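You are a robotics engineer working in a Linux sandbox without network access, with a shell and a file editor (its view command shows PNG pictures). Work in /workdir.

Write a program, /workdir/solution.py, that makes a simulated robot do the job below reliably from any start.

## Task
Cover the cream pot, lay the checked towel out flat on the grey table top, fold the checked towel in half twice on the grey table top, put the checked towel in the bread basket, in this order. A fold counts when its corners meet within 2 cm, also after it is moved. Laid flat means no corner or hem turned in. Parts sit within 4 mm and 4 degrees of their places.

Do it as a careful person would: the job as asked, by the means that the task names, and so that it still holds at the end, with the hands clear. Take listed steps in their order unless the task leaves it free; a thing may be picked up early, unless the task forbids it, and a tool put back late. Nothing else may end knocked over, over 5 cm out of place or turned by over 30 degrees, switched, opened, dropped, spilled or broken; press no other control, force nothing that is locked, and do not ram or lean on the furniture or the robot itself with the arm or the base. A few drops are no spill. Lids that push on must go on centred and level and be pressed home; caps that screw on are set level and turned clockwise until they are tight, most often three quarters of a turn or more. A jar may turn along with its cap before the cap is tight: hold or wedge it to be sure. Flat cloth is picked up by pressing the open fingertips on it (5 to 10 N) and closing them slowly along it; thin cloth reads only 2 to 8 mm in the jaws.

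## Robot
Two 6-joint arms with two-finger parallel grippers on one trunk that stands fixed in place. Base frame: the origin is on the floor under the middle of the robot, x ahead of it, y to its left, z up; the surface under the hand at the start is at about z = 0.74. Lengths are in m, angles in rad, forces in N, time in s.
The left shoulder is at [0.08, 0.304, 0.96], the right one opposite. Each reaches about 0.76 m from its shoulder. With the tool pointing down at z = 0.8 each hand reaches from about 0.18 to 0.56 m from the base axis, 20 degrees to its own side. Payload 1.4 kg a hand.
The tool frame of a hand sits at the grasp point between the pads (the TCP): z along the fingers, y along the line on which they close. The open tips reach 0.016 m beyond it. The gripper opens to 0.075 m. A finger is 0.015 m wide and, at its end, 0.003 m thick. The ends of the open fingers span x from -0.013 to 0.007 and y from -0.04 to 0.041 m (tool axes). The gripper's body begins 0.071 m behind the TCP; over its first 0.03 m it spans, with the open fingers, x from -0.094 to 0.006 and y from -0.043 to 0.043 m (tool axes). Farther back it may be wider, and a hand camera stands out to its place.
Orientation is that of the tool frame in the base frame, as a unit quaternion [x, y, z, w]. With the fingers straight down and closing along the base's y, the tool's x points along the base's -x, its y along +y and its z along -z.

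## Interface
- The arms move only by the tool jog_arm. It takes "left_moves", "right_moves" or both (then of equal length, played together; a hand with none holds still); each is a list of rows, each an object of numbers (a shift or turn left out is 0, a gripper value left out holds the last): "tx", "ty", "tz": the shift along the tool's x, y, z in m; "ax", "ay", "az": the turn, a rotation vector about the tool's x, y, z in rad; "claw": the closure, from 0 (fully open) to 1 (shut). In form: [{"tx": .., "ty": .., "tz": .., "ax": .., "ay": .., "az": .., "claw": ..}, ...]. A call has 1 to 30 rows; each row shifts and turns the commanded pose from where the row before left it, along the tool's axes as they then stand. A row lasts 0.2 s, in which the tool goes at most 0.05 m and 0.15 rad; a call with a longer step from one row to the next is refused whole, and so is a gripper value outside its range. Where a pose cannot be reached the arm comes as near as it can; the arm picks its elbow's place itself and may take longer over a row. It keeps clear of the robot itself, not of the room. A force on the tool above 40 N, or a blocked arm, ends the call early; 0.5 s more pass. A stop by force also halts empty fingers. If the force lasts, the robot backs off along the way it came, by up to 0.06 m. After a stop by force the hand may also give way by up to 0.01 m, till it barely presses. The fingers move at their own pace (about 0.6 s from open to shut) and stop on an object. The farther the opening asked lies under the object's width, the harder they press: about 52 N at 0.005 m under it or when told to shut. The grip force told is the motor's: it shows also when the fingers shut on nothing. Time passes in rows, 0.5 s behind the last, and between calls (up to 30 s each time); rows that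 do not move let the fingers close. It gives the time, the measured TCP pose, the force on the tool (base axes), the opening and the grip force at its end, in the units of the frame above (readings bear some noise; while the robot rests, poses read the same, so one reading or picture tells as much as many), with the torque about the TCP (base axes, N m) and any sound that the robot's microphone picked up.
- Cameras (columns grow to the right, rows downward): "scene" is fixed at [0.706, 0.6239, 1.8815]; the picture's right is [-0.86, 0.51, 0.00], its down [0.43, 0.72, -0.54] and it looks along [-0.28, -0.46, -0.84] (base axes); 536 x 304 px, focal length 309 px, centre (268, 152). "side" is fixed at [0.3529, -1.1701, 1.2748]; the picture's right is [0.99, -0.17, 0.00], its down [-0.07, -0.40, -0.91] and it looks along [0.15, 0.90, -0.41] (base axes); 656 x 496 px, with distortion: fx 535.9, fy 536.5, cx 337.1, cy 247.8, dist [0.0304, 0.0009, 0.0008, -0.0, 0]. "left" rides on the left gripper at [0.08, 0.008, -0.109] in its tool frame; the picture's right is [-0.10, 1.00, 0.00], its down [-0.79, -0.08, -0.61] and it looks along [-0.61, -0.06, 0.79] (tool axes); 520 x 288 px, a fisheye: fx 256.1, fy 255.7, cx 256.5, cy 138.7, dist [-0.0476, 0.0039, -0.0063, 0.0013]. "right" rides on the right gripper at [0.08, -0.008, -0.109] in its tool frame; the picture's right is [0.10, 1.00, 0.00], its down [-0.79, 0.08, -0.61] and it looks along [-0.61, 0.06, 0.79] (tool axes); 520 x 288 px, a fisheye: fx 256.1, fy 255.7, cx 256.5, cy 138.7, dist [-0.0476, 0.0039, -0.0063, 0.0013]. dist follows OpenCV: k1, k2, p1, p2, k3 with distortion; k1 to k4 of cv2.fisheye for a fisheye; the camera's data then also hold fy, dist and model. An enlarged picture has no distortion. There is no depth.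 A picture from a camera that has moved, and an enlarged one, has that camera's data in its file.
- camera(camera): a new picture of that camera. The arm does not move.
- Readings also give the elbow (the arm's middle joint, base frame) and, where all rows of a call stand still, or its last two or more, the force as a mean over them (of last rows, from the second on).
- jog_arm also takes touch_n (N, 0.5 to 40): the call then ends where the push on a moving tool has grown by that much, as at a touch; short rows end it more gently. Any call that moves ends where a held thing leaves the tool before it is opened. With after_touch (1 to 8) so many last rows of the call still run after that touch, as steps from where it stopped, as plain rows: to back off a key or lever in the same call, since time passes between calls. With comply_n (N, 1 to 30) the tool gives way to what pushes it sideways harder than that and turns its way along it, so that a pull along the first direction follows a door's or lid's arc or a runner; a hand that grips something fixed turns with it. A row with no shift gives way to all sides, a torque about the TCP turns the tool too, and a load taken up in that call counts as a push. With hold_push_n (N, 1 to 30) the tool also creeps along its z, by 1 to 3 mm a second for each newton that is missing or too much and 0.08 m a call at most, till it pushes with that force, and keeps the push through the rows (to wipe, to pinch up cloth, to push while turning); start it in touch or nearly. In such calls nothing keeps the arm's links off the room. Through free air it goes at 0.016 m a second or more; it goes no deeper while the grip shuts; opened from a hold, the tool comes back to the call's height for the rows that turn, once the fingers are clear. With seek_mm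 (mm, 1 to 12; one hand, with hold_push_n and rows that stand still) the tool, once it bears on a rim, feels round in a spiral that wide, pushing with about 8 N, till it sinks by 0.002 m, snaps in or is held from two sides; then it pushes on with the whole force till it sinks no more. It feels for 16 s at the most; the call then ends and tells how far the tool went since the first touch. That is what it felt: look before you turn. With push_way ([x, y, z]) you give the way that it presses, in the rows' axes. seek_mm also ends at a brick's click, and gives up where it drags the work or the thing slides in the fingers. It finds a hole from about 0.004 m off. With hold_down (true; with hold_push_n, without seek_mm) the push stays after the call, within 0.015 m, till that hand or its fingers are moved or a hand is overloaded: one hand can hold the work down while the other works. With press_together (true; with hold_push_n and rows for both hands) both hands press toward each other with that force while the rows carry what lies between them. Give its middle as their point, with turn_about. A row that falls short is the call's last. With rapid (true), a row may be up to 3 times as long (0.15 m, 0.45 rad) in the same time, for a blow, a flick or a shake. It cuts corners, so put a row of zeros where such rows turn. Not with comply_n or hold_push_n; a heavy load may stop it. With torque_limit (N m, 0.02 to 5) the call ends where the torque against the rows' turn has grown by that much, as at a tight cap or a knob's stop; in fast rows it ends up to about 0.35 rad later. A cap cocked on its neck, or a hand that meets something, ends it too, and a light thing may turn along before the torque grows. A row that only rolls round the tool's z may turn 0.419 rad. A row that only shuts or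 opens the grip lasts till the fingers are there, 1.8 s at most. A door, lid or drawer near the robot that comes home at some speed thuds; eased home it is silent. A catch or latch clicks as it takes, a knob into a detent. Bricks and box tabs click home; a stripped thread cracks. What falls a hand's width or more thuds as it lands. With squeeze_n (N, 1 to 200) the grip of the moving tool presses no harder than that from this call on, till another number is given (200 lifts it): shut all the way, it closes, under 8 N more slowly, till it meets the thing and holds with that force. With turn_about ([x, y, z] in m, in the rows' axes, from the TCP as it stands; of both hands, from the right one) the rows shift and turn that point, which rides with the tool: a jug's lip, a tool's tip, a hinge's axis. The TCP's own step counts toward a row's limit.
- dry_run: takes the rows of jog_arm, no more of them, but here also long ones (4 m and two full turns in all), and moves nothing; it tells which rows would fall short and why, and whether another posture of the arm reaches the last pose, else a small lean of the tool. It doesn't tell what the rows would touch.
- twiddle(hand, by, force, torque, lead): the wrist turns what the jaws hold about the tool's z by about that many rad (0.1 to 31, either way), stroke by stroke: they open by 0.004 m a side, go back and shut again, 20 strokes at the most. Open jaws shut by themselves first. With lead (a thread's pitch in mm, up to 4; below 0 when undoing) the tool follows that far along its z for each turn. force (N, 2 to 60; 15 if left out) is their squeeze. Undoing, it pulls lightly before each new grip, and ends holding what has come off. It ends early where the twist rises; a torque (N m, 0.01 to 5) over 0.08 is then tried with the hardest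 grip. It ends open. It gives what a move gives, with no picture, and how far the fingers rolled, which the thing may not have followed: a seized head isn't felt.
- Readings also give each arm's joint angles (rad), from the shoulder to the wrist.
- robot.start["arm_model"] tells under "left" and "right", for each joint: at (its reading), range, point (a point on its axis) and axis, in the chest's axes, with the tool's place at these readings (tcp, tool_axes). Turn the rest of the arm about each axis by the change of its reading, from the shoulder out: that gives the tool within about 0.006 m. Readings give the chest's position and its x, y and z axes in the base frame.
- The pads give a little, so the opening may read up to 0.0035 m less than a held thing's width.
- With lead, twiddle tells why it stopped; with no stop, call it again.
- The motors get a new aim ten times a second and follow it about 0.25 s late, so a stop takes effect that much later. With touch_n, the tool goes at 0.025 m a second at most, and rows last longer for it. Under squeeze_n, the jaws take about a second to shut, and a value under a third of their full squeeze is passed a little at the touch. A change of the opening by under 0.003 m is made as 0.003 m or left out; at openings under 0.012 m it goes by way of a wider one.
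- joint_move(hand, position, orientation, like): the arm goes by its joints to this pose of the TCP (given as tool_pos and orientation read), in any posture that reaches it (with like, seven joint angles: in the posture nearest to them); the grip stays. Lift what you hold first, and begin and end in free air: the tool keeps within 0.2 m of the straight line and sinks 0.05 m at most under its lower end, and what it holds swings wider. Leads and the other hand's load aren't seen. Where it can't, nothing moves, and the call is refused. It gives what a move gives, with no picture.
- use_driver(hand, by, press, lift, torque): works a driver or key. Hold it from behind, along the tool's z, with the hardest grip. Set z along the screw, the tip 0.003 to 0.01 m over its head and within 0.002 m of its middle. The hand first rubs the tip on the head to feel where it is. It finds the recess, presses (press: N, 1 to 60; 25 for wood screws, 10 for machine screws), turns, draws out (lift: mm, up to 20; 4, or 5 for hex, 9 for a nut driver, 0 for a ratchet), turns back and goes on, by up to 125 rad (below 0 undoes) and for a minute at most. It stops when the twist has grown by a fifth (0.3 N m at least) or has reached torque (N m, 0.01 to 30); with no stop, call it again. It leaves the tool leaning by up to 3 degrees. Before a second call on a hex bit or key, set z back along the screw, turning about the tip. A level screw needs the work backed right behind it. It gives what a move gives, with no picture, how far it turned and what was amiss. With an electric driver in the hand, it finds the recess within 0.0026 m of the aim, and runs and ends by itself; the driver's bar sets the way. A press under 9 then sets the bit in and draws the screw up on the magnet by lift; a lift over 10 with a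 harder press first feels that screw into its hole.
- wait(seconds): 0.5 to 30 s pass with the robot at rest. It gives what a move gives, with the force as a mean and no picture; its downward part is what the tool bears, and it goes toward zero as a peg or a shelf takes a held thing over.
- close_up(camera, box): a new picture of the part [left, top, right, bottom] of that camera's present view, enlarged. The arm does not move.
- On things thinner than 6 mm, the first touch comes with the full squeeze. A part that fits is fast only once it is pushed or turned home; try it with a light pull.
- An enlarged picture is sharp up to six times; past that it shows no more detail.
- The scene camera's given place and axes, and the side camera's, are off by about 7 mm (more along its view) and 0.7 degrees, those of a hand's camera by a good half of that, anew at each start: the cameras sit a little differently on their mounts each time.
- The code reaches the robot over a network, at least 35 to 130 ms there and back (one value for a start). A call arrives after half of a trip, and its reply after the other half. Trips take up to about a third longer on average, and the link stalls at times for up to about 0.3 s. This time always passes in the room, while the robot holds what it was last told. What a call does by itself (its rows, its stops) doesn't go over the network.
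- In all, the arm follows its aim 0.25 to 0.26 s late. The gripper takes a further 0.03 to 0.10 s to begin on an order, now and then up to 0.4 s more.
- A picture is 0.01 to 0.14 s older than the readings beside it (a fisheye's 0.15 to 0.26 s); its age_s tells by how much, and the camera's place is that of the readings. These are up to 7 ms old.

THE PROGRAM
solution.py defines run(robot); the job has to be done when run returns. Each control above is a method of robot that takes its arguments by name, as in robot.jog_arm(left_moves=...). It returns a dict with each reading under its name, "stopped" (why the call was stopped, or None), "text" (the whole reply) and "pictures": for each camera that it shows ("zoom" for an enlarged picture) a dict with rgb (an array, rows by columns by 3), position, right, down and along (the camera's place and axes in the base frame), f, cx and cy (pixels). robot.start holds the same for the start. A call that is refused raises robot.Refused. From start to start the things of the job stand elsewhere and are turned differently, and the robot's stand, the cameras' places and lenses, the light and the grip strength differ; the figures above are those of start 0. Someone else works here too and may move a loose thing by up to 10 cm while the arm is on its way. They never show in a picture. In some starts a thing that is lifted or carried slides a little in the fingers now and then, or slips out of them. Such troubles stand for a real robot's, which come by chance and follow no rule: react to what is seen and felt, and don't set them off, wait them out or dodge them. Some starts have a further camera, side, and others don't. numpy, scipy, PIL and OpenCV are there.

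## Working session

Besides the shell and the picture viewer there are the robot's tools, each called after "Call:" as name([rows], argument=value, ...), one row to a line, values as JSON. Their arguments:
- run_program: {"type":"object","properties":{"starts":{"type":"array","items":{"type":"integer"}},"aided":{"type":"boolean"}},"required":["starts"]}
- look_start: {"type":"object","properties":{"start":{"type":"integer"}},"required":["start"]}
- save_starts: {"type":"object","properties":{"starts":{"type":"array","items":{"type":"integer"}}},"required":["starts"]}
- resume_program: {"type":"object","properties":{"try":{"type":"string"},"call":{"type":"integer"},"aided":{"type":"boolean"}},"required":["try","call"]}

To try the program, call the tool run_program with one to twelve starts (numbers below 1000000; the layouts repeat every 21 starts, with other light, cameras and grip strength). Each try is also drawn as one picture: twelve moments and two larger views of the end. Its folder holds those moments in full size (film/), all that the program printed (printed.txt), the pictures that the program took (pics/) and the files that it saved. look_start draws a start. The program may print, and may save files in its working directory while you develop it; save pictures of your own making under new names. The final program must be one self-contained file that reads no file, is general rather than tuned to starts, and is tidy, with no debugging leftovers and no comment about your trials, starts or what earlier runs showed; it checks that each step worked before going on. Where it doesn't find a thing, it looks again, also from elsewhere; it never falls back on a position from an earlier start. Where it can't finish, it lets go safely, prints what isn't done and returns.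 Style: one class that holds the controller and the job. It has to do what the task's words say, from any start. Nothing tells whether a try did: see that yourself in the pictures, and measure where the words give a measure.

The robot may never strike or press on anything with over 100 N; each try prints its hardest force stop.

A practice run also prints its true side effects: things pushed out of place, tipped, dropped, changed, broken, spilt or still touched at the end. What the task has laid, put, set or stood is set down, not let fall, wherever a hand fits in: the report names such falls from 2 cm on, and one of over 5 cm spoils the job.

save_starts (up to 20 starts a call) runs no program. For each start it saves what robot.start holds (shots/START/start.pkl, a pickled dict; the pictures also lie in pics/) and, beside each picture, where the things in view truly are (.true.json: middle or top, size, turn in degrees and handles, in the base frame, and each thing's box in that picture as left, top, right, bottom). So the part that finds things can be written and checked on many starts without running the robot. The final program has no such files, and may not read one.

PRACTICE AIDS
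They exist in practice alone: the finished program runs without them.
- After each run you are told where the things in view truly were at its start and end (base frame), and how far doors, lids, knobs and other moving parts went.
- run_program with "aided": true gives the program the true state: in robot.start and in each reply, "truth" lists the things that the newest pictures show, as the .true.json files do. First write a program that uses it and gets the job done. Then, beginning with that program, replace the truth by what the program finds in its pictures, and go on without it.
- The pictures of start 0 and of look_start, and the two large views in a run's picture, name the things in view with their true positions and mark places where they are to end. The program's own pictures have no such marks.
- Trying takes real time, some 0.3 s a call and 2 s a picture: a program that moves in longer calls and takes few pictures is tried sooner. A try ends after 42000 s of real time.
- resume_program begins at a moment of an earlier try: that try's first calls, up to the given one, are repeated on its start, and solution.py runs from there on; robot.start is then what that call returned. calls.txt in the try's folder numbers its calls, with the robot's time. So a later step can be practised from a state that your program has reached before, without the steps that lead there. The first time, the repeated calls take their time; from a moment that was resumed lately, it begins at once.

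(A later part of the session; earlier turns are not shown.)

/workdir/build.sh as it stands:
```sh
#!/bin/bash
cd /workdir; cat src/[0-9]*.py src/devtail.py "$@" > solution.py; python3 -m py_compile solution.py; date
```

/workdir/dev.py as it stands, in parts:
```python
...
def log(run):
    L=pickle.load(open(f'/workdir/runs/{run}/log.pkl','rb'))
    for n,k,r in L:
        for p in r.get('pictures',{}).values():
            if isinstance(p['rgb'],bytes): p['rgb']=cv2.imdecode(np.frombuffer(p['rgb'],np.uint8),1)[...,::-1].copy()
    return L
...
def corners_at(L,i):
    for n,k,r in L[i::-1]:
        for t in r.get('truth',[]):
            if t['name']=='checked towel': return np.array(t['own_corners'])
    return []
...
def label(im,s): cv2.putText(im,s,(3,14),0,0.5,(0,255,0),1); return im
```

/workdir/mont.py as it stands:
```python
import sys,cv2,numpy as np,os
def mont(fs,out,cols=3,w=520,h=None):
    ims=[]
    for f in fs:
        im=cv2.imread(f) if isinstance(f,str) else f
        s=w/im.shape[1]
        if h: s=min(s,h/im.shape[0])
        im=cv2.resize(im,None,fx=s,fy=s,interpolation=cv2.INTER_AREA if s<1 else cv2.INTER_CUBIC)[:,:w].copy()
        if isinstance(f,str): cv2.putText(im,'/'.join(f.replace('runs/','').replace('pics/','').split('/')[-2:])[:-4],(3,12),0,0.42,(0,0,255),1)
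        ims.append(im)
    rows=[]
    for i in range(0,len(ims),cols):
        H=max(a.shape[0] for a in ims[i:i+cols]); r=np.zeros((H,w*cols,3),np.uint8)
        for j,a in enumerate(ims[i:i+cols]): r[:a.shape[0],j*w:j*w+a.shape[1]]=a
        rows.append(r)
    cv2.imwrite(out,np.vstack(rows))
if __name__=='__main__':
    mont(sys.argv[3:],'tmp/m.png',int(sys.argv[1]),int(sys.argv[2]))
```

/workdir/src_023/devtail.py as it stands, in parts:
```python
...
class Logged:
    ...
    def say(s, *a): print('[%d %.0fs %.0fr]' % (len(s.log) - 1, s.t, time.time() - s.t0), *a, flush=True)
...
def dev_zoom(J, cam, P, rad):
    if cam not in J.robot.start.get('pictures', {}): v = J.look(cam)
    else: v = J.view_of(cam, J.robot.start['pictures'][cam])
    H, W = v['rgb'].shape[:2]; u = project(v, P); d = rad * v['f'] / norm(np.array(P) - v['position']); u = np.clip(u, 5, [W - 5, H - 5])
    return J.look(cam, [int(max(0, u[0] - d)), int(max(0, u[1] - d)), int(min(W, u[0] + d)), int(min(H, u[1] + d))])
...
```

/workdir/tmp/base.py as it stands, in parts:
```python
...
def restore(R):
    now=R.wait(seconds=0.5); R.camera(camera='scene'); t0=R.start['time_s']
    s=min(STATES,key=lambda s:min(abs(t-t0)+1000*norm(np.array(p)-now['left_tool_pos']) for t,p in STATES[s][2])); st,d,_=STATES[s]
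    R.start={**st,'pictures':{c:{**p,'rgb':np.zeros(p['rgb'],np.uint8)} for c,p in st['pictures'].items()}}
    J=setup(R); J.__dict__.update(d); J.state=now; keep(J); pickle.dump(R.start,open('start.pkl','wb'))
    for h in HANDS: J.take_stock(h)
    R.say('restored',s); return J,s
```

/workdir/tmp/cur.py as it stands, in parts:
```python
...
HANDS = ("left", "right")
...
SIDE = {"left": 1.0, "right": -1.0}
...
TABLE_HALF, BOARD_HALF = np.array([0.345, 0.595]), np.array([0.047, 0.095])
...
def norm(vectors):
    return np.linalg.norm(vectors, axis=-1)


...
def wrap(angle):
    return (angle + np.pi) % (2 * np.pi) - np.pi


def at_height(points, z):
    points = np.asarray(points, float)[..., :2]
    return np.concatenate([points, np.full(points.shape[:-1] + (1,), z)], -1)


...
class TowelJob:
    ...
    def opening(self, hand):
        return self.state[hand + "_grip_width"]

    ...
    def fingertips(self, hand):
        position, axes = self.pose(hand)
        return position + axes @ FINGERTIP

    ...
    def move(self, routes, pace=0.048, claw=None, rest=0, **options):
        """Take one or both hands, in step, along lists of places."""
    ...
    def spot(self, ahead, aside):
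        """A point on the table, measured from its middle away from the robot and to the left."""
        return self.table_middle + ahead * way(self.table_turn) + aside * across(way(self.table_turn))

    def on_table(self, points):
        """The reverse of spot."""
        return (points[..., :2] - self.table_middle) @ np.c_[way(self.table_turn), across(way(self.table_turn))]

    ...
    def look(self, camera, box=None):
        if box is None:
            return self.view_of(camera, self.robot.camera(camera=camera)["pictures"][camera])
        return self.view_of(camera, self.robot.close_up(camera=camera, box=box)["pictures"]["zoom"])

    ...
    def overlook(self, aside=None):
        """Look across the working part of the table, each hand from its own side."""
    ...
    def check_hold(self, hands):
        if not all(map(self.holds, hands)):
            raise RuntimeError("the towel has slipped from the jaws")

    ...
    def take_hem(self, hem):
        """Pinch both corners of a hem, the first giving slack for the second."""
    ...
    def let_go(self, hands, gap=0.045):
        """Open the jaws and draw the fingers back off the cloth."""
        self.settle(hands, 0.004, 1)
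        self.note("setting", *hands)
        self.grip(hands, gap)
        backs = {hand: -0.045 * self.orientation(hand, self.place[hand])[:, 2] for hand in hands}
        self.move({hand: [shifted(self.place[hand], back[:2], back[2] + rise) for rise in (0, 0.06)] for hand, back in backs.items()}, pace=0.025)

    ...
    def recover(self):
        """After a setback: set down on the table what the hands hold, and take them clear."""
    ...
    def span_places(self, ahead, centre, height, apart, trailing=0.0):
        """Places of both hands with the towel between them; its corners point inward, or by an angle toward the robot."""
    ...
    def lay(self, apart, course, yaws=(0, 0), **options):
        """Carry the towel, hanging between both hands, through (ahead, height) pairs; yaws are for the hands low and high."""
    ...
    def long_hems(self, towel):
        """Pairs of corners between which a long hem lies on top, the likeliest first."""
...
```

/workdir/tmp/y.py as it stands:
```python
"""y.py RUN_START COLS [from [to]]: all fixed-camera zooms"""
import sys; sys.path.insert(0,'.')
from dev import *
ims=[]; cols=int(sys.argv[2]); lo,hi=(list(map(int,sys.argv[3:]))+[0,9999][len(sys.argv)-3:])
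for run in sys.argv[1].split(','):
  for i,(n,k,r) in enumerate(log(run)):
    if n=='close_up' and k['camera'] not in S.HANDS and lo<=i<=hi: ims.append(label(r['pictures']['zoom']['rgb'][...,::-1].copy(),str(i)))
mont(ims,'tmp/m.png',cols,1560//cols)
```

```bash
cd /workdir; cat tmp/chain.py; for s in 64 67 69 71; do echo == $s; grep -E "LAY|ROUND|flat\?|TROUBLE|yaw" runs/024_start$s/out.txt | cut -c1-170; done
```

```text
import numpy as np, cv2
def lagged(rows,model,dt,extra=0.6):
    P=np.vstack([[0,0],np.cumsum(rows,0)]); t=np.arange(0,len(rows)*.2+extra,dt); tk=np.arange(len(P))*.2
    d,t1,t2=model; u=np.c_[np.interp(t-d,tk,P[:,0]),np.interp(t-d,tk,P[:,1])]
    for tau in (t1,t2):
        if tau:
            y=np.zeros(2); o=[]
            for q in u: y=y+(q-y)*dt/tau; o.append(y)
            u=np.array(o)
    return u
def sim(rows,h0,model,L=.31,n=10,mu=.6,damp=.5,dt=.001,edge=-9):
    u=lagged(rows,model,dt)+[0,h0]; l=L/n
    X=u[0]+np.outer(np.arange(n+1),[0,-l]); V=np.zeros_like(X); w=np.r_[0,np.ones(n-1),2]; first=None; frames=[]
    for i,q in enumerate(u):
        V[:,1]-=9.81*dt; V*=1-damp*dt; Y=X+V*dt; Y[0]=q
        for it in range(12):
            for par in (0,1):
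                a=np.arange(par,n,2); d=Y[a+1]-Y[a]; m=np.hypot(*d.T)[:,None]; c=d*(1-l/m)/(w[a]+w[a+1])[:,None]
                Y[a]+=c*w[a,None]; Y[a+1]-=c*w[a+1,None]
        pen=np.where(Y[:,0]>edge,np.maximum(-Y[:,1],0),0); Y[:,1]+=pen; s=Y[:,0]-X[:,0]; Y[:,0]-=np.sign(s)*np.minimum(abs(s),mu*pen)
        V=(Y-X)/dt; X=Y
        if first is None and pen[-1]>0: d=X[-3]-X[-1]; first=(i*dt,X[-1,0],np.degrees(np.arctan2(d[0],d[1])),X[0].copy(),V[-1].copy())
        if i%100==0: frames.append(X.copy())
    return first,X,frames
MODELS=[(.05,.2,0),(.1,.075,.075),(.2,.05,0)]
def show(sets,f='tmp/m.png'):
    R=[]
    for rows,h0 in sets:
        ims=[]
        for m in MODELS:
            first,X,F=sim(np.array(rows),h0,m); im=np.full((260,520,3),255,np.uint8); px=lambda P:(np.c_[330+P[:,0]*600,240-P[:,1]*600]).astype(np.int32)
            cv2.line(im,(0,240),(520,240),(0,0,0))
            for k,P in enumerate(F): cv2.polylines(im,[px(P)],False,(255-k*10,60,k*10),1)
            print(m,'t %.2f land %.3f tilt %.0f'%first[:3],'hand',first[3].round(3),'v',first[4].round(2),'minx %.3f'%min(P[:,0].min() for P in F),'end tip %.3f hand %.3f span %.3f'%(X[-1,0],X[0,0],X[0,0]-X[-1,0])); ims.append(im)
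        R.append(np.hstack(ims)); print()
    cv2.imwrite(f,np.vstack(R))
if __name__=='__main__':
    S=[]
    for v in (.05,.075,.1):
        S.append(([(-v,0),(-v,0),(v,-.06),(v*.8,-.09),(.03,-.07),(.02,-.06),(.01,-.03)],.345))
    S.append(([(-.06,0),(-.06,0),(0,-.02),(.06,-.09),(.05,-.09),(.03,-.06),(.02,-.05)],.345))
    show(S)
== 64
[72 94s 372r] flat? 0.221 [0.207 0.217] [0.044 0.054 0.035 0.025] [-0.254 -0.048 -0.03  -0.237]
[72 94s 372r] ROUND 0.22 [] [np.float64(-1.33), np.float64(-0.71), np.float64(-0.48), np.float64(-0.51), np.float64(-0.06), np.float64(-1.06)]
[134 216s 1332r] LAY 0.425 toward
[134 216s 1332r] yaw -0.15
[147 235s 1445r] flat? 0.768 [0.276 0.483] [0.064 0.021 0.005 0.019] [-0.397 -0.34  -0.065 -0.122]
[147 235s 1445r] ROUND 0.77 [(np.float64(1.03), np.True_, np.True_)] [np.float64(-0.69), np.float64(0.49), np.float64(0.84)]
[166 272s 1645r] LAY 0.454 away
[166 272s 1645r] yaw -0.15
[179 287s 1726r] flat? 0.914 [0.317 0.47 ] [0.02  0.017 0.006 0.009] [-0.321 -0.302  0.015 -0.004]
[179 287s 1726r] ROUND 0.91 [(np.float64(0.97), np.True_, np.True_)] [np.float64(0.44), np.float64(0.36), np.float64(0.85)]
[200 332s 1948r] TROUBLE the towel has slipped from the jaws
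[217 359s 2096r] flat? 0.351 [0.194 0.411] [0.033 0.009 0.101 0.033] [-0.325 -0.135 -0.052 -0.242]
[217 359s 2096r] ROUND 0.35 [] [np.float64(0.07), np.float64(-0.46), np.float64(-0.64), np.float64(0.11)]
[269 468s 2917r] TROUBLE the towel's corner is not in view
[281 483s 2965r] flat? 0.322 [0.194 0.382] [0.083 0.017 0.007 0.038] [-0.449 -0.263 -0.151 -0.336]
[281 483s 2965r] ROUND 0.32 [] [np.float64(0.05), np.float64(0.49)]
== 67
[72 92s 355r] flat? 0.228 [0.193 0.249] [0.033 0.049 0.02  0.064] [-0.265 -0.213 -0.024 -0.076]
[72 92s 355r] ROUND 0.23 [] [np.float64(-0.83), np.float64(-0.4), np.float64(-0.2), np.float64(-1.51), np.float64(-0.86), np.float64(-0.82), np.float64(-0.68)]
[151 243s 1668r] LAY 0.42 toward
[151 243s 1668r] yaw -0.15
[164 261s 1767r] flat? 0.662 [0.26  0.448] [0.053 0.052 0.006 0.008] [-0.375 -0.116 -0.08  -0.339]
[164 261s 1767r] ROUND 0.66 [(np.float64(0.56), np.True_, np.False_), (np.float64(0.55), np.False_, np.False_)] [np.float64(-0.9), np.float64(0.48), np.float64(0.23), np.
[184 297s 1988r] LAY 0.444 toward
[184 297s 1988r] yaw -0.15
[197 315s 2087r] flat? 0.673 [0.266 0.485] [0.046 0.061 0.019 0.018] [-0.407 -0.147 -0.052 -0.313]
[197 315s 2087r] ROUND 0.67 [(np.float64(0.95), np.True_, np.True_)] [np.float64(0.32), np.float64(-0.14), np.float64(0.49), np.float64(0.71)]
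[215 349s 2277r] LAY 0.466 away
[215 349s 2277r] yaw -0.15
[228 365s 2360r] flat? 0.96 [0.336 0.488] [0.024 0.035 0.002 0.017] [-0.322  0.014  0.008 -0.328]
[228 365s 2360r] ROUND 0.96 [(np.float64(1.04), np.False_, np.True_), (np.float64(0.59), np.True_, np.False_)] [np.float64(0.77), np.float64(0.63), np.float64(0.39), np.f
[248 401s 2606r] LAY 0.425 toward
[248 401s 2606r] yaw -0.15
[261 416s 2727r] flat? 0.743 [0.268 0.473] [0.035 0.034 0.004 0.015] [-0.34  -0.073 -0.059 -0.326]
[261 416s 2727r] ROUND 0.74 [(np.float64(1.06), np.True_, np.True_), (np.float64(0.45), np.False_, np.False_)] [np.float64(-1.16), np.float64(-0.46), np.float64(-0.32), n
[280 455s 2941r] LAY 0.431 away
[280 455s 2941r] yaw 0.6
[293 470s 3002r] flat? 0.944 [0.323 0.477] [0.01  0.012 0.006 0.017] [-0.319  0.003  0.013 -0.31 ]
[293 470s 3002r] ROUND 0.94 [(np.float64(1.0), np.True_, np.True_), (np.float64(0.84), np.False_, np.False_)] [np.float64(0.61), np.float64(0.13), np.float64(0.76), np.fl
[311 509s 3155r] TROUBLE the towel has slipped from the jaws
[328 535s 3234r] flat? 0.328 [0.199 0.393] [0.108 0.004 0.022 0.021] [-0.324 -0.13  -0.046 -0.241]
[328 535s 3234r] ROUND 0.33 [] [np.float64(0.21), np.float64(-0.13), np.float64(-0.56)]
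== 69
[74 96s 375r] flat? 0.253 [0.22 0.25] [0.062 0.044 0.031 0.075] [-0.311 -0.193  0.    -0.118]
[74 96s 375r] ROUND 0.25 [] [np.float64(-0.76), np.float64(-0.3), np.float64(-1.01), np.float64(-1.11), np.float64(-1.43), np.float64(-0.06), np.float64(-1.4), np.float64
[116 179s 1061r] LAY 0.482 toward
[116 179s 1061r] yaw -0.15
[129 195s 1192r] flat? 0.281 [0.158 0.486] [0.016 0.02  0.096 0.068] [-0.378 -0.334 -0.177 -0.22 ]
[129 195s 1192r] ROUND 0.28 [] [np.float64(-0.62), np.float64(-0.17), np.float64(-0.54), np.float64(-0.14), np.float64(0.57), np.float64(0.38)]
[155 250s 1519r] LAY 0.419 toward
[155 250s 1519r] yaw -0.15
[168 270s 1632r] flat? 0.674 [0.289 0.464] [0.058 0.096 0.005 0.015] [-0.398 -0.11  -0.084 -0.373]
[168 270s 1632r] ROUND 0.67 [(np.float64(0.89), np.True_, np.True_)] [np.float64(-0.36), np.float64(0.8), np.float64(0.53)]
[187 304s 1836r] LAY 0.426 away
[187 304s 1836r] yaw -0.15
[200 320s 1913r] flat? 1.024 [0.35  0.476] [0.02  0.012 0.005 0.015] [-0.342 -0.341  0.009  0.007]
== 71
[75 99s 386r] flat? 0.212 [0.194 0.248] [0.027 0.022 0.077 0.044] [-0.272 -0.025 -0.013 -0.26 ]
[75 99s 386r] ROUND 0.21 [] [np.float64(0.1), np.float64(-0.11), np.float64(-0.07), np.float64(-0.04), np.float64(-1.26)]
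[154 258s 1688r] LAY 0.432 toward
[154 258s 1688r] yaw 0.6
[167 276s 1787r] flat? 0.403 [0.255 0.433] [0.102 0.092 0.007 0.01 ] [-0.443 -0.197 -0.078 -0.324]
[167 276s 1787r] ROUND 0.4 [] [np.float64(0.2), np.float64(0.09), np.float64(-1.29), np.float64(-1.64), np.float64(0.63)]
[211 362s 2385r] LAY 0.458 toward
[211 362s 2385r] yaw 0.6
[224 380s 2528r] flat? 0.477 [0.257 0.443] [0.105 0.028 0.019 0.032] [-0.475 -0.23  -0.095 -0.34 ]
[224 380s 2528r] ROUND 0.48 [(np.float64(0.87), np.True_, np.True_), (np.float64(0.54), np.True_, np.False_), (np.float64(0.48), np.False_, np.False_), (np.float64(0.41),
[242 414s 2760r] LAY 0.43 away
[242 414s 2760r] yaw 0.6
[255 430s 2833r] flat? 0.936 [0.334 0.477] [0.013 0.008 0.008 0.051] [-0.327  0.007  0.015 -0.319]
[255 430s 2833r] ROUND 0.94 [(np.float64(0.83), np.True_, np.False_)] [np.float64(0.11), np.float64(0.12), np.float64(0.83)]
[275 466s 2987r] LAY 0.444 toward
[275 466s 2987r] yaw 0.6
[288 486s 3063r] flat? 0.794 [0.277 0.477] [0.022 0.035 0.006 0.019] [-0.36  -0.083 -0.074 -0.351]
[288 486s 3063r] ROUND 0.79 [(np.float64(0.71), np.False_, np.False_)] [np.float64(0.17), np.float64(-0.36), np.float64(0.54)]
```

```bash
cd /workdir; sed -n 125,146p src_016/40_towel.py; sed -n 200,300p src_016/40_towel.py
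```

```text
            self.move({hand: [place] for hand, place in places.items()}, **options)

        centre = min(self.centre, self.on_table(np.array([0.4, 0.1]))[1])
        apart = max(distance() - 0.02, 0.26)
        ends = self.span_places(-0.13, centre, 0.38, apart)
        middle = (self.place["left"][:2] + self.place["right"][:2] + ends["left"][:2] + ends["right"][:2]) / 4
        line = unit(unit(self.place["left"][:2] - self.place["right"][:2]) + across(way(self.table_turn)))
        self.move({hand: [place_at(middle + apart / 2 * SIDE[hand] * line, 0.24, (self.place[hand][3] + ends[hand][3]) / 2), ends[hand]]
                   for hand in HANDS}, pace=0.04)
        for attempt in range(5):
            before = distance()
            try:
                carry(self.span_places(-0.13, centre, 0.38, 0.6), pace=0.012, touch_n=9)
                break
            except RuntimeError:
                self.check_hold(HANDS)
            pull = (np.array(self.state["right_force"]) - self.state["left_force"])[:2] @ across(way(self.table_turn))
            self.note("stretched", round(distance(), 3), round(pull, 1))
            if pull > 4.5 or attempt and distance() < before + 0.008:
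                break
        return distance()

            corner = self.draw_out(hand, HEAP_HANG)
            self.set_down(hand)
            hand = OTHER[hand]
        self.take_corner(hand, corner)
        return hand

    def open_up(self, hand):
        """From one corner in a hand to the towel stretched between both. Returns how far apart they hold it."""
        for _ in range(3):
            self.take_corner(OTHER[hand], self.draw_out(hand, CORNER_HANG))
            apart = self.stretch()
            if apart > LEAST_SPAN:
                return apart
            self.give_up_hold(hand)
            hand = OTHER[hand]
        raise RuntimeError("the towel does not open")

    def long_hems(self, towel):
        """Pairs of corners between which a long hem lies on top, the likeliest first."""
        hems = []
        for pair in itertools.combinations(towel.corners, 2):
            left, right = sorted(pair, key=lambda corner: -self.on_table(corner.tip)[1])
            length, along = norm(left.tip - right.tip), unit(left.tip - right.tip)
            inward = across(along) * np.sign(across(along) @ (left.inward + right.inward))
            strip = np.linspace(left.tip - 0.04 * along, right.tip + 0.04 * along, 30) + 0.025 * inward
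            aligned = (on_map(towel.weave * towel.mask, strip) * np.exp(-4j * bearing(along))).real.mean()
            score = aligned - 4 * abs(length - TOWEL_LONG) + 0.15 * (left.likeness + right.likeness)
            if score > 0.3 and -0.11 < length - TOWEL_LONG < 0.03 and self.can_take("left", left) and self.can_take("right", right):
                hems.append(SimpleNamespace(score=score, corners={"left": left, "right": right}, far=inward @ way(self.table_turn) < 0))
        return sorted(hems, key=lambda hem: -hem.score)

    def spread(self, apart, away, fling=True, trailing=0.75):
        """Lay the towel out from the stretched edge that is held, away from the robot or toward it."""
        hang = np.interp(apart, [0.37, 0.44, 0.52], [0.34, 0.31, 0.265])
        centre = min(self.centre, TABLE_HALF[1] - 0.035 - apart / 2)
        end = self.board_edge - 0.036 - max(0.31 - hang, 0) / 2
        nearest = self.on_table(np.array([0.2, 0.0]))[0]
        if not away:
            end = max(nearest - 0.02, self.board_edge - 0.321)
            course = [(-0.05, hang + 0.05), (0.0, hang + 0.02), (-0.09, hang - 0.025), (end + 0.05, 0.07), (end, 0.03)]
        elif fling:
            back = max(end - 0.255, nearest + 0.025)
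            course = [(back + 0.19, hang + 0.055), (back + 0.125, hang + 0.075), (back, hang + 0.07), (back + 0.06, hang), (back + 0.06, hang - 0.12),
                      (back + 0.095, 0.1), (end - 0.065, 0.06), (end - 0.04, 0.045), (end - 0.018, 0.036), (end, 0.03)]
        else:
            start = max(nearest, -0.385)
            drop = hang - 0.04 if start < -0.37 else hang + 0.01
            course = [(start + 0.08, hang + 0.05), (start + 0.035, hang + 0.035), (start, drop), (start + 0.08, drop - 0.035), (end - 0.047, 0.07), (end, 0.03)]
        self.lay(centre, apart - 0.01, np.array([trailing, 0.75]) * (1 if away else -1), course, fling and away)
        self.let_go(HANDS)

    def is_flat(self, towel):
        box, gaps = self.rectangle_of(towel)
        sides = np.sort(norm(box[1:3] - box[:2]))
        self.note("flat?", round(towel.area, 3), sides, gaps, self.on_table(box)[:, 0])
        return towel.area > 0.98 and gaps.max() < 0.022 and (abs(sides - 0.012 - [TOWEL_SHORT, TOWEL_LONG]) < 0.02).all()
```

```bash
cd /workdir
OMP_NUM_THREADS=1 python3 tmp/state.py 024_start64 024_start67 024_start69 024_start71; ls -la tmp/st.py
sed -n 160,170p runs/024_start64/calls.txt; grep -n -A3 "^\[166 " runs/024_start64/out.txt | cut -c1-200
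cat > tmp/fl.py <<'EOF'
def shape(J,R,tag):
    t=next((t for t in R.log[-1][2].get('truth',[]) if t['name']=='checked towel'),None)
    if t is None: J.look('scene'); t=R.th['checked towel']
    C=np.array(t['own_corners']); T=np.c_[J.on_table(C),C[:,2]-.74]
    H={h:J.fingertips(h) for h in HANDS}; far=[int(norm(C-H[h]).argmin()) for h in HANDS]; near=[3-i for i in far]
    R.say('SHAPE',tag,'open',t['lies_open'],'sides',(norm(C[far]-C[near])*1000).round(),'near hem',round(norm(C[near[0]]-C[near[1]])*1000),'near',(T[near]*1000).round().tolist(),'far x',(T[far,0]*1000).round(),'hands',[(np.r_[J.on_table(H[h])[0],H[h][2]-.74]*1000).round().tolist() for h in HANDS],[round(J.opening(h),4) for h in HANDS])
def prepare(R):
    J,s=restore(R)
    for h in HANDS:
        J.place[h][4:]=0; J.backward[h]=bool(wrap(J.place[h][3]-J.table_turn)*SIDE[h]>0)
    R.say(J.backward,J.place); return J
def trial(J,R,tag,apart,course,yaws=(.75,.6),rest=5,shot=True,**options):
    centre=min(J.centre,TABLE_HALF[1]-.035-apart/2)
    steps=[J.span_places(a,centre,h,apart,np.interp(h,[.04,.15],yaws)) for a,h in course]
    pre=J.span_places(min(course[0][0],-.1),centre,.25,apart-.01,yaws[1])
    J.move({h:([pre[h]] if J.place[h][2]<.9 else [])+[steps[0][h]] for h in HANDS},pace=.04,rest=rest)
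    J.check_hold(HANDS); shape(J,R,'  hang')
    J.move({h:[s[h] for s in steps[1:]] for h in HANDS},**options)
    shape(J,R,tag)
    if shot: dev_zoom(J,'scene',at_height(J.spot(-.2,centre),.74),.3)
    J.check_hold(HANDS)
def regain(J,R):
    J.recover(); 
    for _ in range(4):
        towel=J.overlook(); hems=J.long_hems(towel)
        if not hems: raise RuntimeError('no hem')
        good=[h for h in hems if h.far and h.clean]; J.take_hem((good or hems)[0])
        if good: return
        J.lay(.43,[(-.01,.325),(-.25,.235),(-.25,.15),(-.21,.03)],pace=.025); J.let_go(HANDS)
EOF
cat > tmp/f1.py <<'EOF'
def experiment(R):
    J=prepare(R); end=J.board_edge-.036; A=.44; F=dict(pace=.145,rapid=True)
    tail=[(end-.04,.045),(end-.018,.036),(end,.03)]
    b=-.26
    # swing ID
    for tag,course in (('id1',[(b+.19,.365),(b+.125,.385),(b,.38)]),('id2',[(b+.19,.365),(b+.125,.385),(b,.38),(b+.06,.38)]),('id3',[(b+.24,.38),(b+.14,.38),(b,.38)])):
        trial(J,R,tag,A,course,shot=False,**F)
        for k in range(3): J.state=R.wait(seconds=.5); shape(J,R,'  after')
    V={'cur':lambda b:[(b+.19,.365),(b+.125,.385),(b,.38),(b+.06,.31),(b+.06,.19),(b+.095,.1),(end-.065,.06)]+tail,
       'tight':lambda b:[(b+.19,.365),(b+.125,.385),(b,.38),(b+.06,.31),(b+.09,.21),(b+.14,.12),(end-.06,.06)]+tail,
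       'high':lambda b:[(b+.19,.39),(b+.125,.41),(b,.41),(b+.06,.35),(b+.06,.23),(b+.11,.13),(end-.065,.06)]+tail,
       'strong':lambda b:[(b+.24,.38),(b+.14,.38),(b,.38),(b+.04,.31),(b+.08,.21),(b+.14,.12),(end-.06,.06)]+tail,
       'early':lambda b:[(b+.24,.38),(b+.14,.38),(b,.36),(b+.04,.24),(b+.11,.15),(b+.17,.09),(end-.05,.055)]+tail}
    edge=[(-.28,.35),(-.36,.345),(-.37,.26),(-.29,.22),(end-.047,.07),(end,.03)]
    for apart,yaws in ((A,(.75,.6)),(A-.015,(.75,-.15))):
        for b in (-.26,-.31):
            for k,f in V.items():
                try: trial(J,R,f'{k} {b} {apart} {yaws}',apart,f(b),yaws,**F)
                except RuntimeError as e: R.say('TROUBLE',e); regain(J,R)
        try: trial(J,R,f'edge {apart} {yaws}',apart,edge,yaws,rest=0,pace=.03)
        except RuntimeError as e: R.say('TROUBLE',e); regain(J,R)
EOF
./build.sh tmp/st.py tmp/base.py tmp/fl.py tmp/f1.py; python3 - <<'EOF'
import sys; sys.path.insert(0,'.')
from dev import *
L=log('024_start64')
for i in (166,168,179):
    print(i,L[i][0],[ (t['name'],t.get('own_corners')) for t in L[i][2].get('truth',[]) if 'towel' in t['name']])
EOF
```

```text
-rw-r--r-- 1 agent agent 26607 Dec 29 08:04 tmp/st.py
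160 257.9 s jog_arm
161 259.1 s jog_arm
162 261.5 s jog_arm
163 262.9 s jog_arm
164 265.8 s jog_arm
165 269.4 s jog_arm
166 271.8 s jog_arm
167 274.2 s jog_arm
168 274.3 s close_up
169 276.9 s jog_arm
170 278.0 s jog_arm
73:[166 272s 1645r] !! stopped: stopped in row 4 (left hand): the force on the tool changed by as much as was asked; the commanded pose now lies on the row's line, as far along as th
74:[166 272s 1645r] stretched 0.454 1.9
75:[166 272s 1645r] LAY 0.454 away
76:[166 272s 1645r] yaw -0.15
77-[167 274s 1662r] hanging
78-[168 274s 1664r]  towel [[0.491, -0.204, 0.81], [0.453, 0.25, 0.809], [0.476, 0.285, 1.108], [0.471, -0.19, 1.112]] 0.11 1.12
79-[170 278s 1692r] setting left right
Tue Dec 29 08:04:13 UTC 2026
166 jog_arm [('checked towel', [[0.426, -0.202, 0.836], [0.403, 0.249, 0.846], [0.433, 0.286, 1.138], [0.431, -0.194, 1.135]])]
168 close_up [('checked towel', [[0.491, -0.204, 0.81], [0.453, 0.25, 0.809], [0.476, 0.285, 1.108], [0.471, -0.19, 1.112]])]
179 close_up [('checked towel', [[0.318, -0.186, 0.741], [0.27, 0.255, 0.761], [0.573, 0.281, 0.749], [0.583, -0.183, 0.741]])]
```

Call:
resume_program(try="024_start64", call=166, aided=true)

```text
start 64: the program ran to its end; ended at 494 s after 124 calls; force stops 0; side effects: none; picture: runs/025_start64/film.png
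truly, at the start (base frame, m): sour cream lid middle [0.595, 0.196, 0.767], turned -108.0 degrees; checked towel middle [0.429, 0.197, 0.764], its own corners [[0.343, 0.136, 0.75], [0.361, 0.273, 0.742], [0.41, 0.223, 0.783], [0.452, 0.095, 0.771]], 20% lying open; grey table top top [0.585, -0.225, 0.74], turned -90.0 degrees; basket top [0.451, -0.518, 0.745], turned -104.0 degrees; sour cream pot middle [0.634, 0.08, 0.775], turned -90.0 degrees
truly, at the end (base frame, m): sour cream lid middle [0.637, 0.079, 0.814], turned -118.0 degrees; checked towel middle [0.335, 0.06, 0.75], its own corners [[0.387, -0.191, 0.752], [0.379, 0.24, 0.741], [0.375, 0.281, 0.756], [0.221, -0.074, 0.762]], 41% lying open; grey table top top [0.585, -0.225, 0.74], turned -90.0 degrees; basket top [0.451, -0.518, 0.745], turned -104.0 degrees; sour cream pot middle [0.635, 0.08, 0.775], turned -90.0 degrees; serving board middle [0.635, 0.13, 0.744], turned -90.0 degrees
or('no hem')
                 ^^^^^^^^^^^^^^^^^^^^^^^^^^^^
RuntimeError: no hem
```

```bash
cd /workdir; cut -c1-260 runs/025_start64/out.txt | grep -v "towel \[" | head -90
```

```text
[2 273s 12r] restored 024_start64
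[2 273s 12r] {'left': True, 'right': True} {'left': array([0.437, 0.262, 1.131, 1.507, 0.   , 0.   ]), 'right': array([ 0.437, -0.192,  1.13 , -1.458,  0.   ,  0.   ])}
[3 276s 34r] SHAPE   hang open 0.12 sides [308. 306.] near hem 455 near [[-94.0, 481.0, 76.0], [-73.0, 26.0, 67.0]] far x [-68. -78.] hands [[-70.0, 365.0], [-73.0, 366.0]] [0.0023, 0.0016]
[4 277s 41r] SHAPE id1 open 0.16 sides [305. 309.] near hem 448 near [[-300.0, 480.0, 109.0], [-243.0, 37.0, 84.0]] far x [-263. -262.] hands [[-263.0, 388.0], [-256.0, 388.0]] [0.0023, 0.0016]
[5 278s 49r] SHAPE   after open 0.15 sides [312. 308.] near hem 458 near [[-299.0, 486.0, 85.0], [-254.0, 31.0, 76.0]] far x [-259. -260.] hands [[-261.0, 380.0], [-255.0, 380.0]] [0.0023, 0.0016]
[6 279s 56r] SHAPE   after open 0.14 sides [310. 307.] near hem 460 near [[-306.0, 484.0, 88.0], [-254.0, 28.0, 77.0]] far x [-259. -260.] hands [[-261.0, 380.0], [-255.0, 379.0]] [0.0023, 0.0016]
[7 280s 63r] SHAPE   after open 0.14 sides [309. 308.] near hem 458 near [[-305.0, 483.0, 89.0], [-264.0, 28.0, 76.0]] far x [-259. -260.] hands [[-261.0, 380.0], [-255.0, 379.0]] [0.0023, 0.0016]
[8 283s 80r] SHAPE   hang open 0.16 sides [309. 308.] near hem 462 near [[-68.0, 487.0, 66.0], [-72.0, 25.0, 59.0]] far x [-65. -78.] hands [[-68.0, 357.0], [-73.0, 360.0]] [0.0023, 0.0016]
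[9 284s 88r] SHAPE id2 open 0.37 sides [310. 308.] near hem 460 near [[-309.0, 488.0, 93.0], [-312.0, 28.0, 82.0]] far x [-197. -206.] hands [[-200.0, 366.0], [-202.0, 365.0]] [0.0023, 0.0016]
[10 285s 95r] SHAPE   after open 0.18 sides [311. 309.] near hem 460 near [[-249.0, 487.0, 75.0], [-264.0, 27.0, 70.0]] far x [-196. -205.] hands [[-199.0, 366.0], [-200.0, 367.0]] [0.0023, 0.0016]
[11 286s 103r] SHAPE   after open 0.15 sides [309. 308.] near hem 460 near [[-218.0, 486.0, 73.0], [-228.0, 26.0, 66.0]] far x [-196. -205.] hands [[-199.0, 367.0], [-200.0, 368.0]] [0.0023, 0.0016]
[12 288s 111r] SHAPE   after open 0.15 sides [311. 307.] near hem 464 near [[-208.0, 488.0, 72.0], [-210.0, 24.0, 66.0]] far x [-196. -205.] hands [[-199.0, 367.0], [-200.0, 368.0]] [0.0023, 0.0016]
[13 290s 129r] SHAPE   hang open 0.16 sides [309. 310.] near hem 460 near [[-41.0, 485.0, 96.0], [-16.0, 26.0, 85.0]] far x [-23. -29.] hands [[-23.0, 386.0], [-22.0, 388.0]] [0.0023, 0.0016]
[14 292s 136r] SHAPE id3 open 0.16 sides [308. 309.] near hem 455 near [[-309.0, 494.0, 123.0], [-254.0, 45.0, 87.0]] far x [-260. -265.] hands [[-259.0, 399.0], [-258.0, 392.0]] [0.0023, 0.0016]
[15 293s 144r] SHAPE   after open 0.16 sides [311. 309.] near hem 461 near [[-307.0, 490.0, 95.0], [-270.0, 32.0, 77.0]] far x [-255. -263.] hands [[-256.0, 388.0], [-258.0, 381.0]] [0.0023, 0.0016]
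[16 294s 150r] SHAPE   after open 0.15 sides [308. 309.] near hem 459 near [[-307.0, 487.0, 98.0], [-267.0, 31.0, 77.0]] far x [-255. -263.] hands [[-256.0, 388.0], [-258.0, 381.0]] [0.0023, 0.0016]
[17 295s 156r] SHAPE   after open 0.14 sides [309. 309.] near hem 461 near [[-297.0, 490.0, 95.0], [-268.0, 30.0, 77.0]] far x [-255. -263.] hands [[-256.0, 388.0], [-258.0, 381.0]] [0.0023, 0.0016]
[18 297s 171r] SHAPE   hang open 0.16 sides [309. 308.] near hem 463 near [[-69.0, 492.0, 62.0], [-69.0, 29.0, 53.0]] far x [-64. -79.] hands [[-67.0, 353.0], [-74.0, 353.0]] [0.0023, 0.0016]
[19 300s 191r] SHAPE cur -0.26 0.44 (0.75, 0.6) open 0.8 sides [287. 244.] near hem 444 near [[-296.0, 469.0, 1.0], [-263.0, 26.0, 1.0]] far x [-14. -23.] hands [[-31.0, 27.0], [-29.0, 34.0]] [0.0025, 0.0016]
[21 304s 217r] SHAPE   hang open 0.16 sides [308. 311.] near hem 461 near [[-53.0, 495.0, 70.0], [-44.0, 35.0, 49.0]] far x [-68. -73.] hands [[-71.0, 359.0], [-68.0, 352.0]] [0.0023, 0.0016]
[22 306s 239r] SHAPE tight -0.26 0.44 (0.75, 0.6) open 0.82 sides [289. 308.] near hem 443 near [[-294.0, 465.0, 1.0], [-322.0, 22.0, 1.0]] far x [-12. -18.] hands [[-31.0, 31.0], [-23.0, 42.0]] [0.0025, 0.0016]
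[24 310s 264r] SHAPE   hang open 0.15 sides [310. 312.] near hem 461 near [[-55.0, 495.0, 98.0], [-54.0, 34.0, 77.0]] far x [-68. -75.] hands [[-69.0, 389.0], [-70.0, 381.0]] [0.0023, 0.0016]
[25 312s 284r] SHAPE high -0.26 0.44 (0.75, 0.6) open 0.89 sides [306. 311.] near hem 450 near [[-316.0, 475.0, 2.0], [-331.0, 25.0, 1.0]] far x [-15. -23.] hands [[-31.0, 28.0], [-28.0, 37.0]] [0.0025, 0.0016]
[27 316s 309r] SHAPE   hang open 0.18 sides [314. 313.] near hem 462 near [[-31.0, 490.0, 69.0], [5.0, 29.0, 68.0]] far x [-22. -26.] hands [[-22.0, 364.0], [-20.0, 372.0]] [0.0025, 0.0016]
[28 319s 324r] SHAPE strong -0.26 0.44 (0.75, 0.6) open 0.88 sides [307. 310.] near hem 464 near [[-316.0, 494.0, 7.0], [-331.0, 30.0, 1.0]] far x [-13. -24.] hands [[-26.0, 40.0], [-29.0, 38.0]] [0.0025, 0.0016]
[30 323s 349r] SHAPE   hang open 0.17 sides [315. 313.] near hem 463 near [[-25.0, 499.0, 81.0], [-2.0, 37.0, 64.0]] far x [-19. -28.] hands [[-18.0, 377.0], [-22.0, 369.0]] [0.0025, 0.0016]
[31 325s 368r] SHAPE early -0.26 0.44 (0.75, 0.6) open 0.74 sides [263. 211.] near hem 444 near [[-268.0, 471.0, 1.0], [-224.0, 29.0, 1.0]] far x [-11. -19.] hands [[-26.0, 33.0], [-24.0, 42.0]] [0.0025, 0.0016]
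[33 329s 388r] SHAPE   hang open 0.16 sides [312. 311.] near hem 463 near [[-95.0, 494.0, 66.0], [-105.0, 30.0, 49.0]] far x [-116. -121.] hands [[-119.0, 359.0], [-117.0, 353.0]] [0.0025, 0.0016]
[34 331s 405r] SHAPE cur -0.31 0.44 (0.75, 0.6) open 0.88 sides [292. 313.] near hem 451 near [[-305.0, 477.0, 19.0], [-331.0, 27.0, 1.0]] far x [-16. -22.] hands [[-27.0, 36.0], [-28.0, 42.0]] [0.0025, 0.0016]
[36 335s 430r] SHAPE   hang open 0.15 sides [312. 312.] near hem 461 near [[-114.0, 487.0, 62.0], [-108.0, 26.0, 52.0]] far x [-115. -124.] hands [[-118.0, 357.0], [-121.0, 356.0]] [0.0025, 0.0016]
[37 337s 449r] SHAPE tight -0.31 0.44 (0.75, 0.6) open 0.89 sides [288. 309.] near hem 459 near [[-302.0, 483.0, 23.0], [-328.0, 25.0, 1.0]] far x [-16. -22.] hands [[-25.0, 38.0], [-28.0, 37.0]] [0.0025, 0.0016]
[39 341s 474r] SHAPE   hang open 0.15 sides [313. 312.] near hem 460 near [[-113.0, 488.0, 88.0], [-104.0, 28.0, 79.0]] far x [-115. -124.] hands [[-117.0, 383.0], [-118.0, 383.0]] [0.0025, 0.0016]
[40 344s 493r] SHAPE high -0.31 0.44 (0.75, 0.6) open 0.87 sides [289. 309.] near hem 462 near [[-305.0, 486.0, 23.0], [-323.0, 25.0, 1.0]] far x [-18. -19.] hands [[-26.0, 37.0], [-24.0, 45.0]] [0.0025, 0.0014]
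[42 347s 519r] SHAPE   hang open 0.15 sides [313. 312.] near hem 461 near [[-57.0, 503.0, 86.0], [-56.0, 43.0, 56.0]] far x [-70. -78.] hands [[-71.0, 380.0], [-73.0, 360.0]] [0.0025, 0.0014]
[43 350s 534r] SHAPE strong -0.31 0.44 (0.75, 0.6) open 0.88 sides [291. 310.] near hem 461 near [[-305.0, 486.0, 23.0], [-327.0, 26.0, 1.0]] far x [-16. -22.] hands [[-30.0, 34.0], [-26.0, 43.0]] [0.0025, 0.0014]
[45 354s 560r] SHAPE   hang open 0.17 sides [313. 312.] near hem 462 near [[-64.0, 500.0, 89.0], [-57.0, 39.0, 66.0]] far x [-71. -78.] hands [[-73.0, 382.0], [-72.0, 369.0]] [0.0025, 0.0014]
[46 356s 578r] SHAPE early -0.31 0.44 (0.75, 0.6) open 0.75 sides [227. 244.] near hem 437 near [[-233.0, 463.0, 1.0], [-258.0, 27.0, 1.0]] far x [-14. -20.] hands [[-31.0, 30.0], [-25.0, 44.0]] [0.0025, 0.0014]
[48 359s 599r] SHAPE   hang open 0.15 sides [308. 310.] near hem 449 near [[-294.0, 494.0, 54.0], [-227.0, 50.0, 38.0]] far x [-275. -283.] hands [[-279.0, 347.0], [-280.0, 337.0]] [0.0025, 0.0014]
[49 364s 631r] SHAPE edge 0.44 (0.75, 0.6) open 0.88 sides [284. 311.] near hem 455 near [[-288.0, 486.0, 20.0], [-331.0, 33.0, 1.0]] far x [ -7. -24.] hands [[-27.0, 34.0], [-28.0, 39.0]] [0.0025, 0.0014]
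[51 368s 655r] SHAPE   hang open 0.19 sides [298. 308.] near hem 454 near [[-41.0, 491.0, 84.0], [-39.0, 38.0, 54.0]] far x [-81. -76.] hands [[-72.0, 366.0], [-70.0, 353.0]] [0.0025, 0.0012]
[52 370s 673r] SHAPE cur -0.26 0.425 (0.75, -0.15) open 0.82 sides [291. 244.] near hem 451 near [[-303.0, 476.0, 18.0], [-266.0, 28.0, 1.0]] far x [-13. -27.] hands [[-28.0, 31.0], [-32.0, 40.0]] [0.0025, 0.0012]
[54 374s 697r] SHAPE   hang open 0.2 sides [300. 308.] near hem 453 near [[-47.0, 495.0, 80.0], [-26.0, 43.0, 57.0]] far x [-80. -76.] hands [[-71.0, 365.0], [-70.0, 354.0]] [0.0025, 0.0012]
[55 376s 718r] SHAPE tight -0.26 0.425 (0.75, -0.15) open 0.81 sides [276. 275.] near hem 448 near [[-287.0, 477.0, 17.0], [-295.0, 29.0, 1.0]] far x [-14. -25.] hands [[-30.0, 31.0], [-30.0, 41.0]] [0.0025, 0.0012]
[57 380s 754r] SHAPE   hang open 0.18 sides [299. 307.] near hem 458 near [[-55.0, 490.0, 105.0], [-79.0, 33.0, 87.0]] far x [-82. -78.] hands [[-72.0, 390.0], [-71.0, 387.0]] [0.0025, 0.0012]
[58 383s 781r] SHAPE high -0.26 0.425 (0.75, -0.15) open 0.82 sides [287. 254.] near hem 447 near [[-300.0, 481.0, 19.0], [-275.0, 36.0, 1.0]] far x [-14. -25.] hands [[-29.0, 31.0], [-30.0, 35.0]] [0.0025, 0.0009]
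[59 383s 783r] TROUBLE the towel has slipped from the jaws
[71 402s 870r] corner right [ 0.578 -0.188] 0.82
[77 412s 914r] pinched {'right': 0.0018}
[80 417s 952r] corner left [0.588 0.268] 0.46
[85 426s 1013r] pinched {'left': 0.0023}
[86 429s 1038r] hanging
[89 435s 1086r] setting left right
[89 435s 1086r] left [0.369 0.246 0.77 ]
[89 435s 1086r] right [ 0.367 -0.174  0.77 ]
[99 451s 1132r] corner right [ 0.424 -0.204] 0.71
[104 459s 1175r] pinched {'right': 0.0025}
[107 465s 1221r] corner left [0.4   0.256] 0
[112 473s 1293r] pinched {'left': 0.0021}
[113 477s 1324r] hanging
[116 483s 1377r] setting left right
[116 483s 1377r] left [0.367 0.245 0.772]
[116 483s 1377r] right [ 0.372 -0.172  0.773]
Traceback (most recent call last):
  File "solution.py", line 1406, in experiment
    try: trial(J,R,f'{k} {b} {apart} {yaws}',apart,f(b),yaws,**F)
         ~~~~~^^^^^^^^^^^^^^^^^^^^^^^^^^^^^^^^^^^^^^^^^^^^^^^^^^^
  File "solution.py", line 1380, in trial
    J.check_hold(HANDS)
    ~~~~~~~~~~~~^^^^^^^
  File "solution.py", line 945, in check_hold
    raise RuntimeError("the towel has slipped from the jaws")
RuntimeError: the towel has slipped from the jaws

During handling of the above exception, another exception occurred:

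Traceback (most recent call last):
  File "solution.py", line 1322, in run
    try: experiment(R)
         ~~~~~~~~~~^^^
  File "solution.py", line 1407, in experiment
    except RuntimeError as e: R.say('TROUBLE',e); regain(J,R)
                                                  ~~~~~~^^^^^
  File "solution.py", line 1385, in regain
    if not hems: raise RuntimeError('no hem')
                 ^^^^^^^^^^^^^^^^^^^^^^^^^^^^
RuntimeError: no hem
[124 494s 1405r] end
```

```bash
cd /workdir; OMP_NUM_THREADS=1 python3 tmp/y.py 025_start64 5 0 60
```

```text
(no output)
```

View /workdir/tmp/m.png

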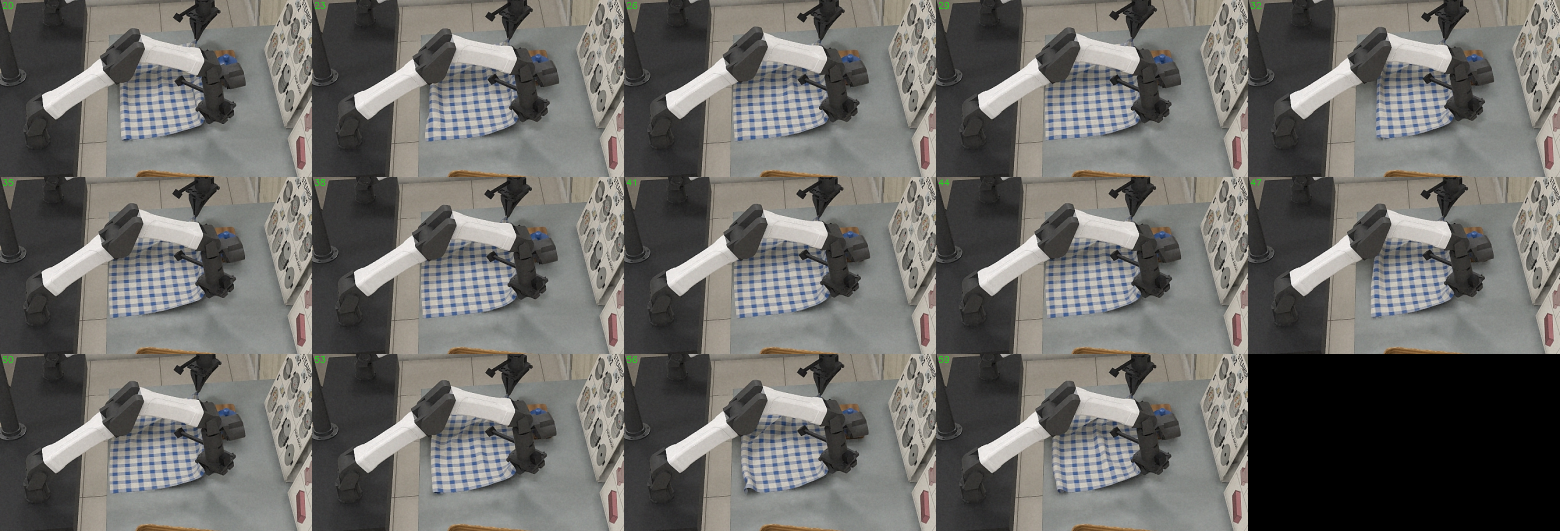

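```bash
cd /workdir; cat tmp/z.py; python3 - <<'EOF'
import sys; sys.path.insert(0,'.')
from dev import *
L=log('025_start64')
print([(i,k['camera']) for i,(n,k,r) in enumerate(L) if n=='close_up' and i>58])
print([round(L[i][2]['time_s'],2) for i in range(3,18)])
ims=[label(L[i][2]['pictures']['zoom']['rgb'][...,::-1].copy(),str(i)) for i in range(59,72) if L[i][0]=='close_up' and L[i][1]['camera']!='scene'][:4]
mont(ims,'tmp/m.png',2,700)
print(corners_at(L,69))
EOF
```

```text
"""raw pictures: z.py RUN COLS s:calls (a call means the latest picture at or before it)"""
import sys; sys.path.insert(0,'.')
from dev import *
ims=[]; cols=int(sys.argv[2])
for a in sys.argv[3:]:
    s,ii=a.split(':'); L=log(f'{sys.argv[1]}_start{s}')
    for i in map(int,ii.split(',')):
        j=max(q for q in range(1,i+1) if L[q][0] in('camera','close_up')); P=L[j][2]['pictures']; p=P.get('zoom') or P[L[j][1]['camera']]
        im=p['rgb'][...,::-1].copy(); ims.append(label(im,f"{s}:{j} {L[j][1]['camera']}"))
os.path.exists('tmp/m.png') and os.remove('tmp/m.png'); mont(ims,'tmp/m.png',cols,1560//cols)
[(59, 'scene'), (65, 'left'), (66, 'right'), (68, 'left'), (69, 'right'), (71, 'right'), (80, 'left'), (87, 'side'), (93, 'left'), (94, 'right'), (96, 'left'), (97, 'right'), (99, 'right'), (107, 'left'), (114, 'side'), (120, 'left'), (121, 'right'), (123, 'left'), (124, 'right')]
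[276.1, 277.1, 278.2, 279.3, 280.4, 283.1, 284.3, 285.4, 286.5, 287.7, 290.4, 291.5, 292.6, 293.7, 294.8]
[[ 0.301 -0.188  0.741]
 [ 0.282  0.258  0.758]
 [ 0.586  0.259  0.748]
 [ 0.579 -0.184  0.741]]
```

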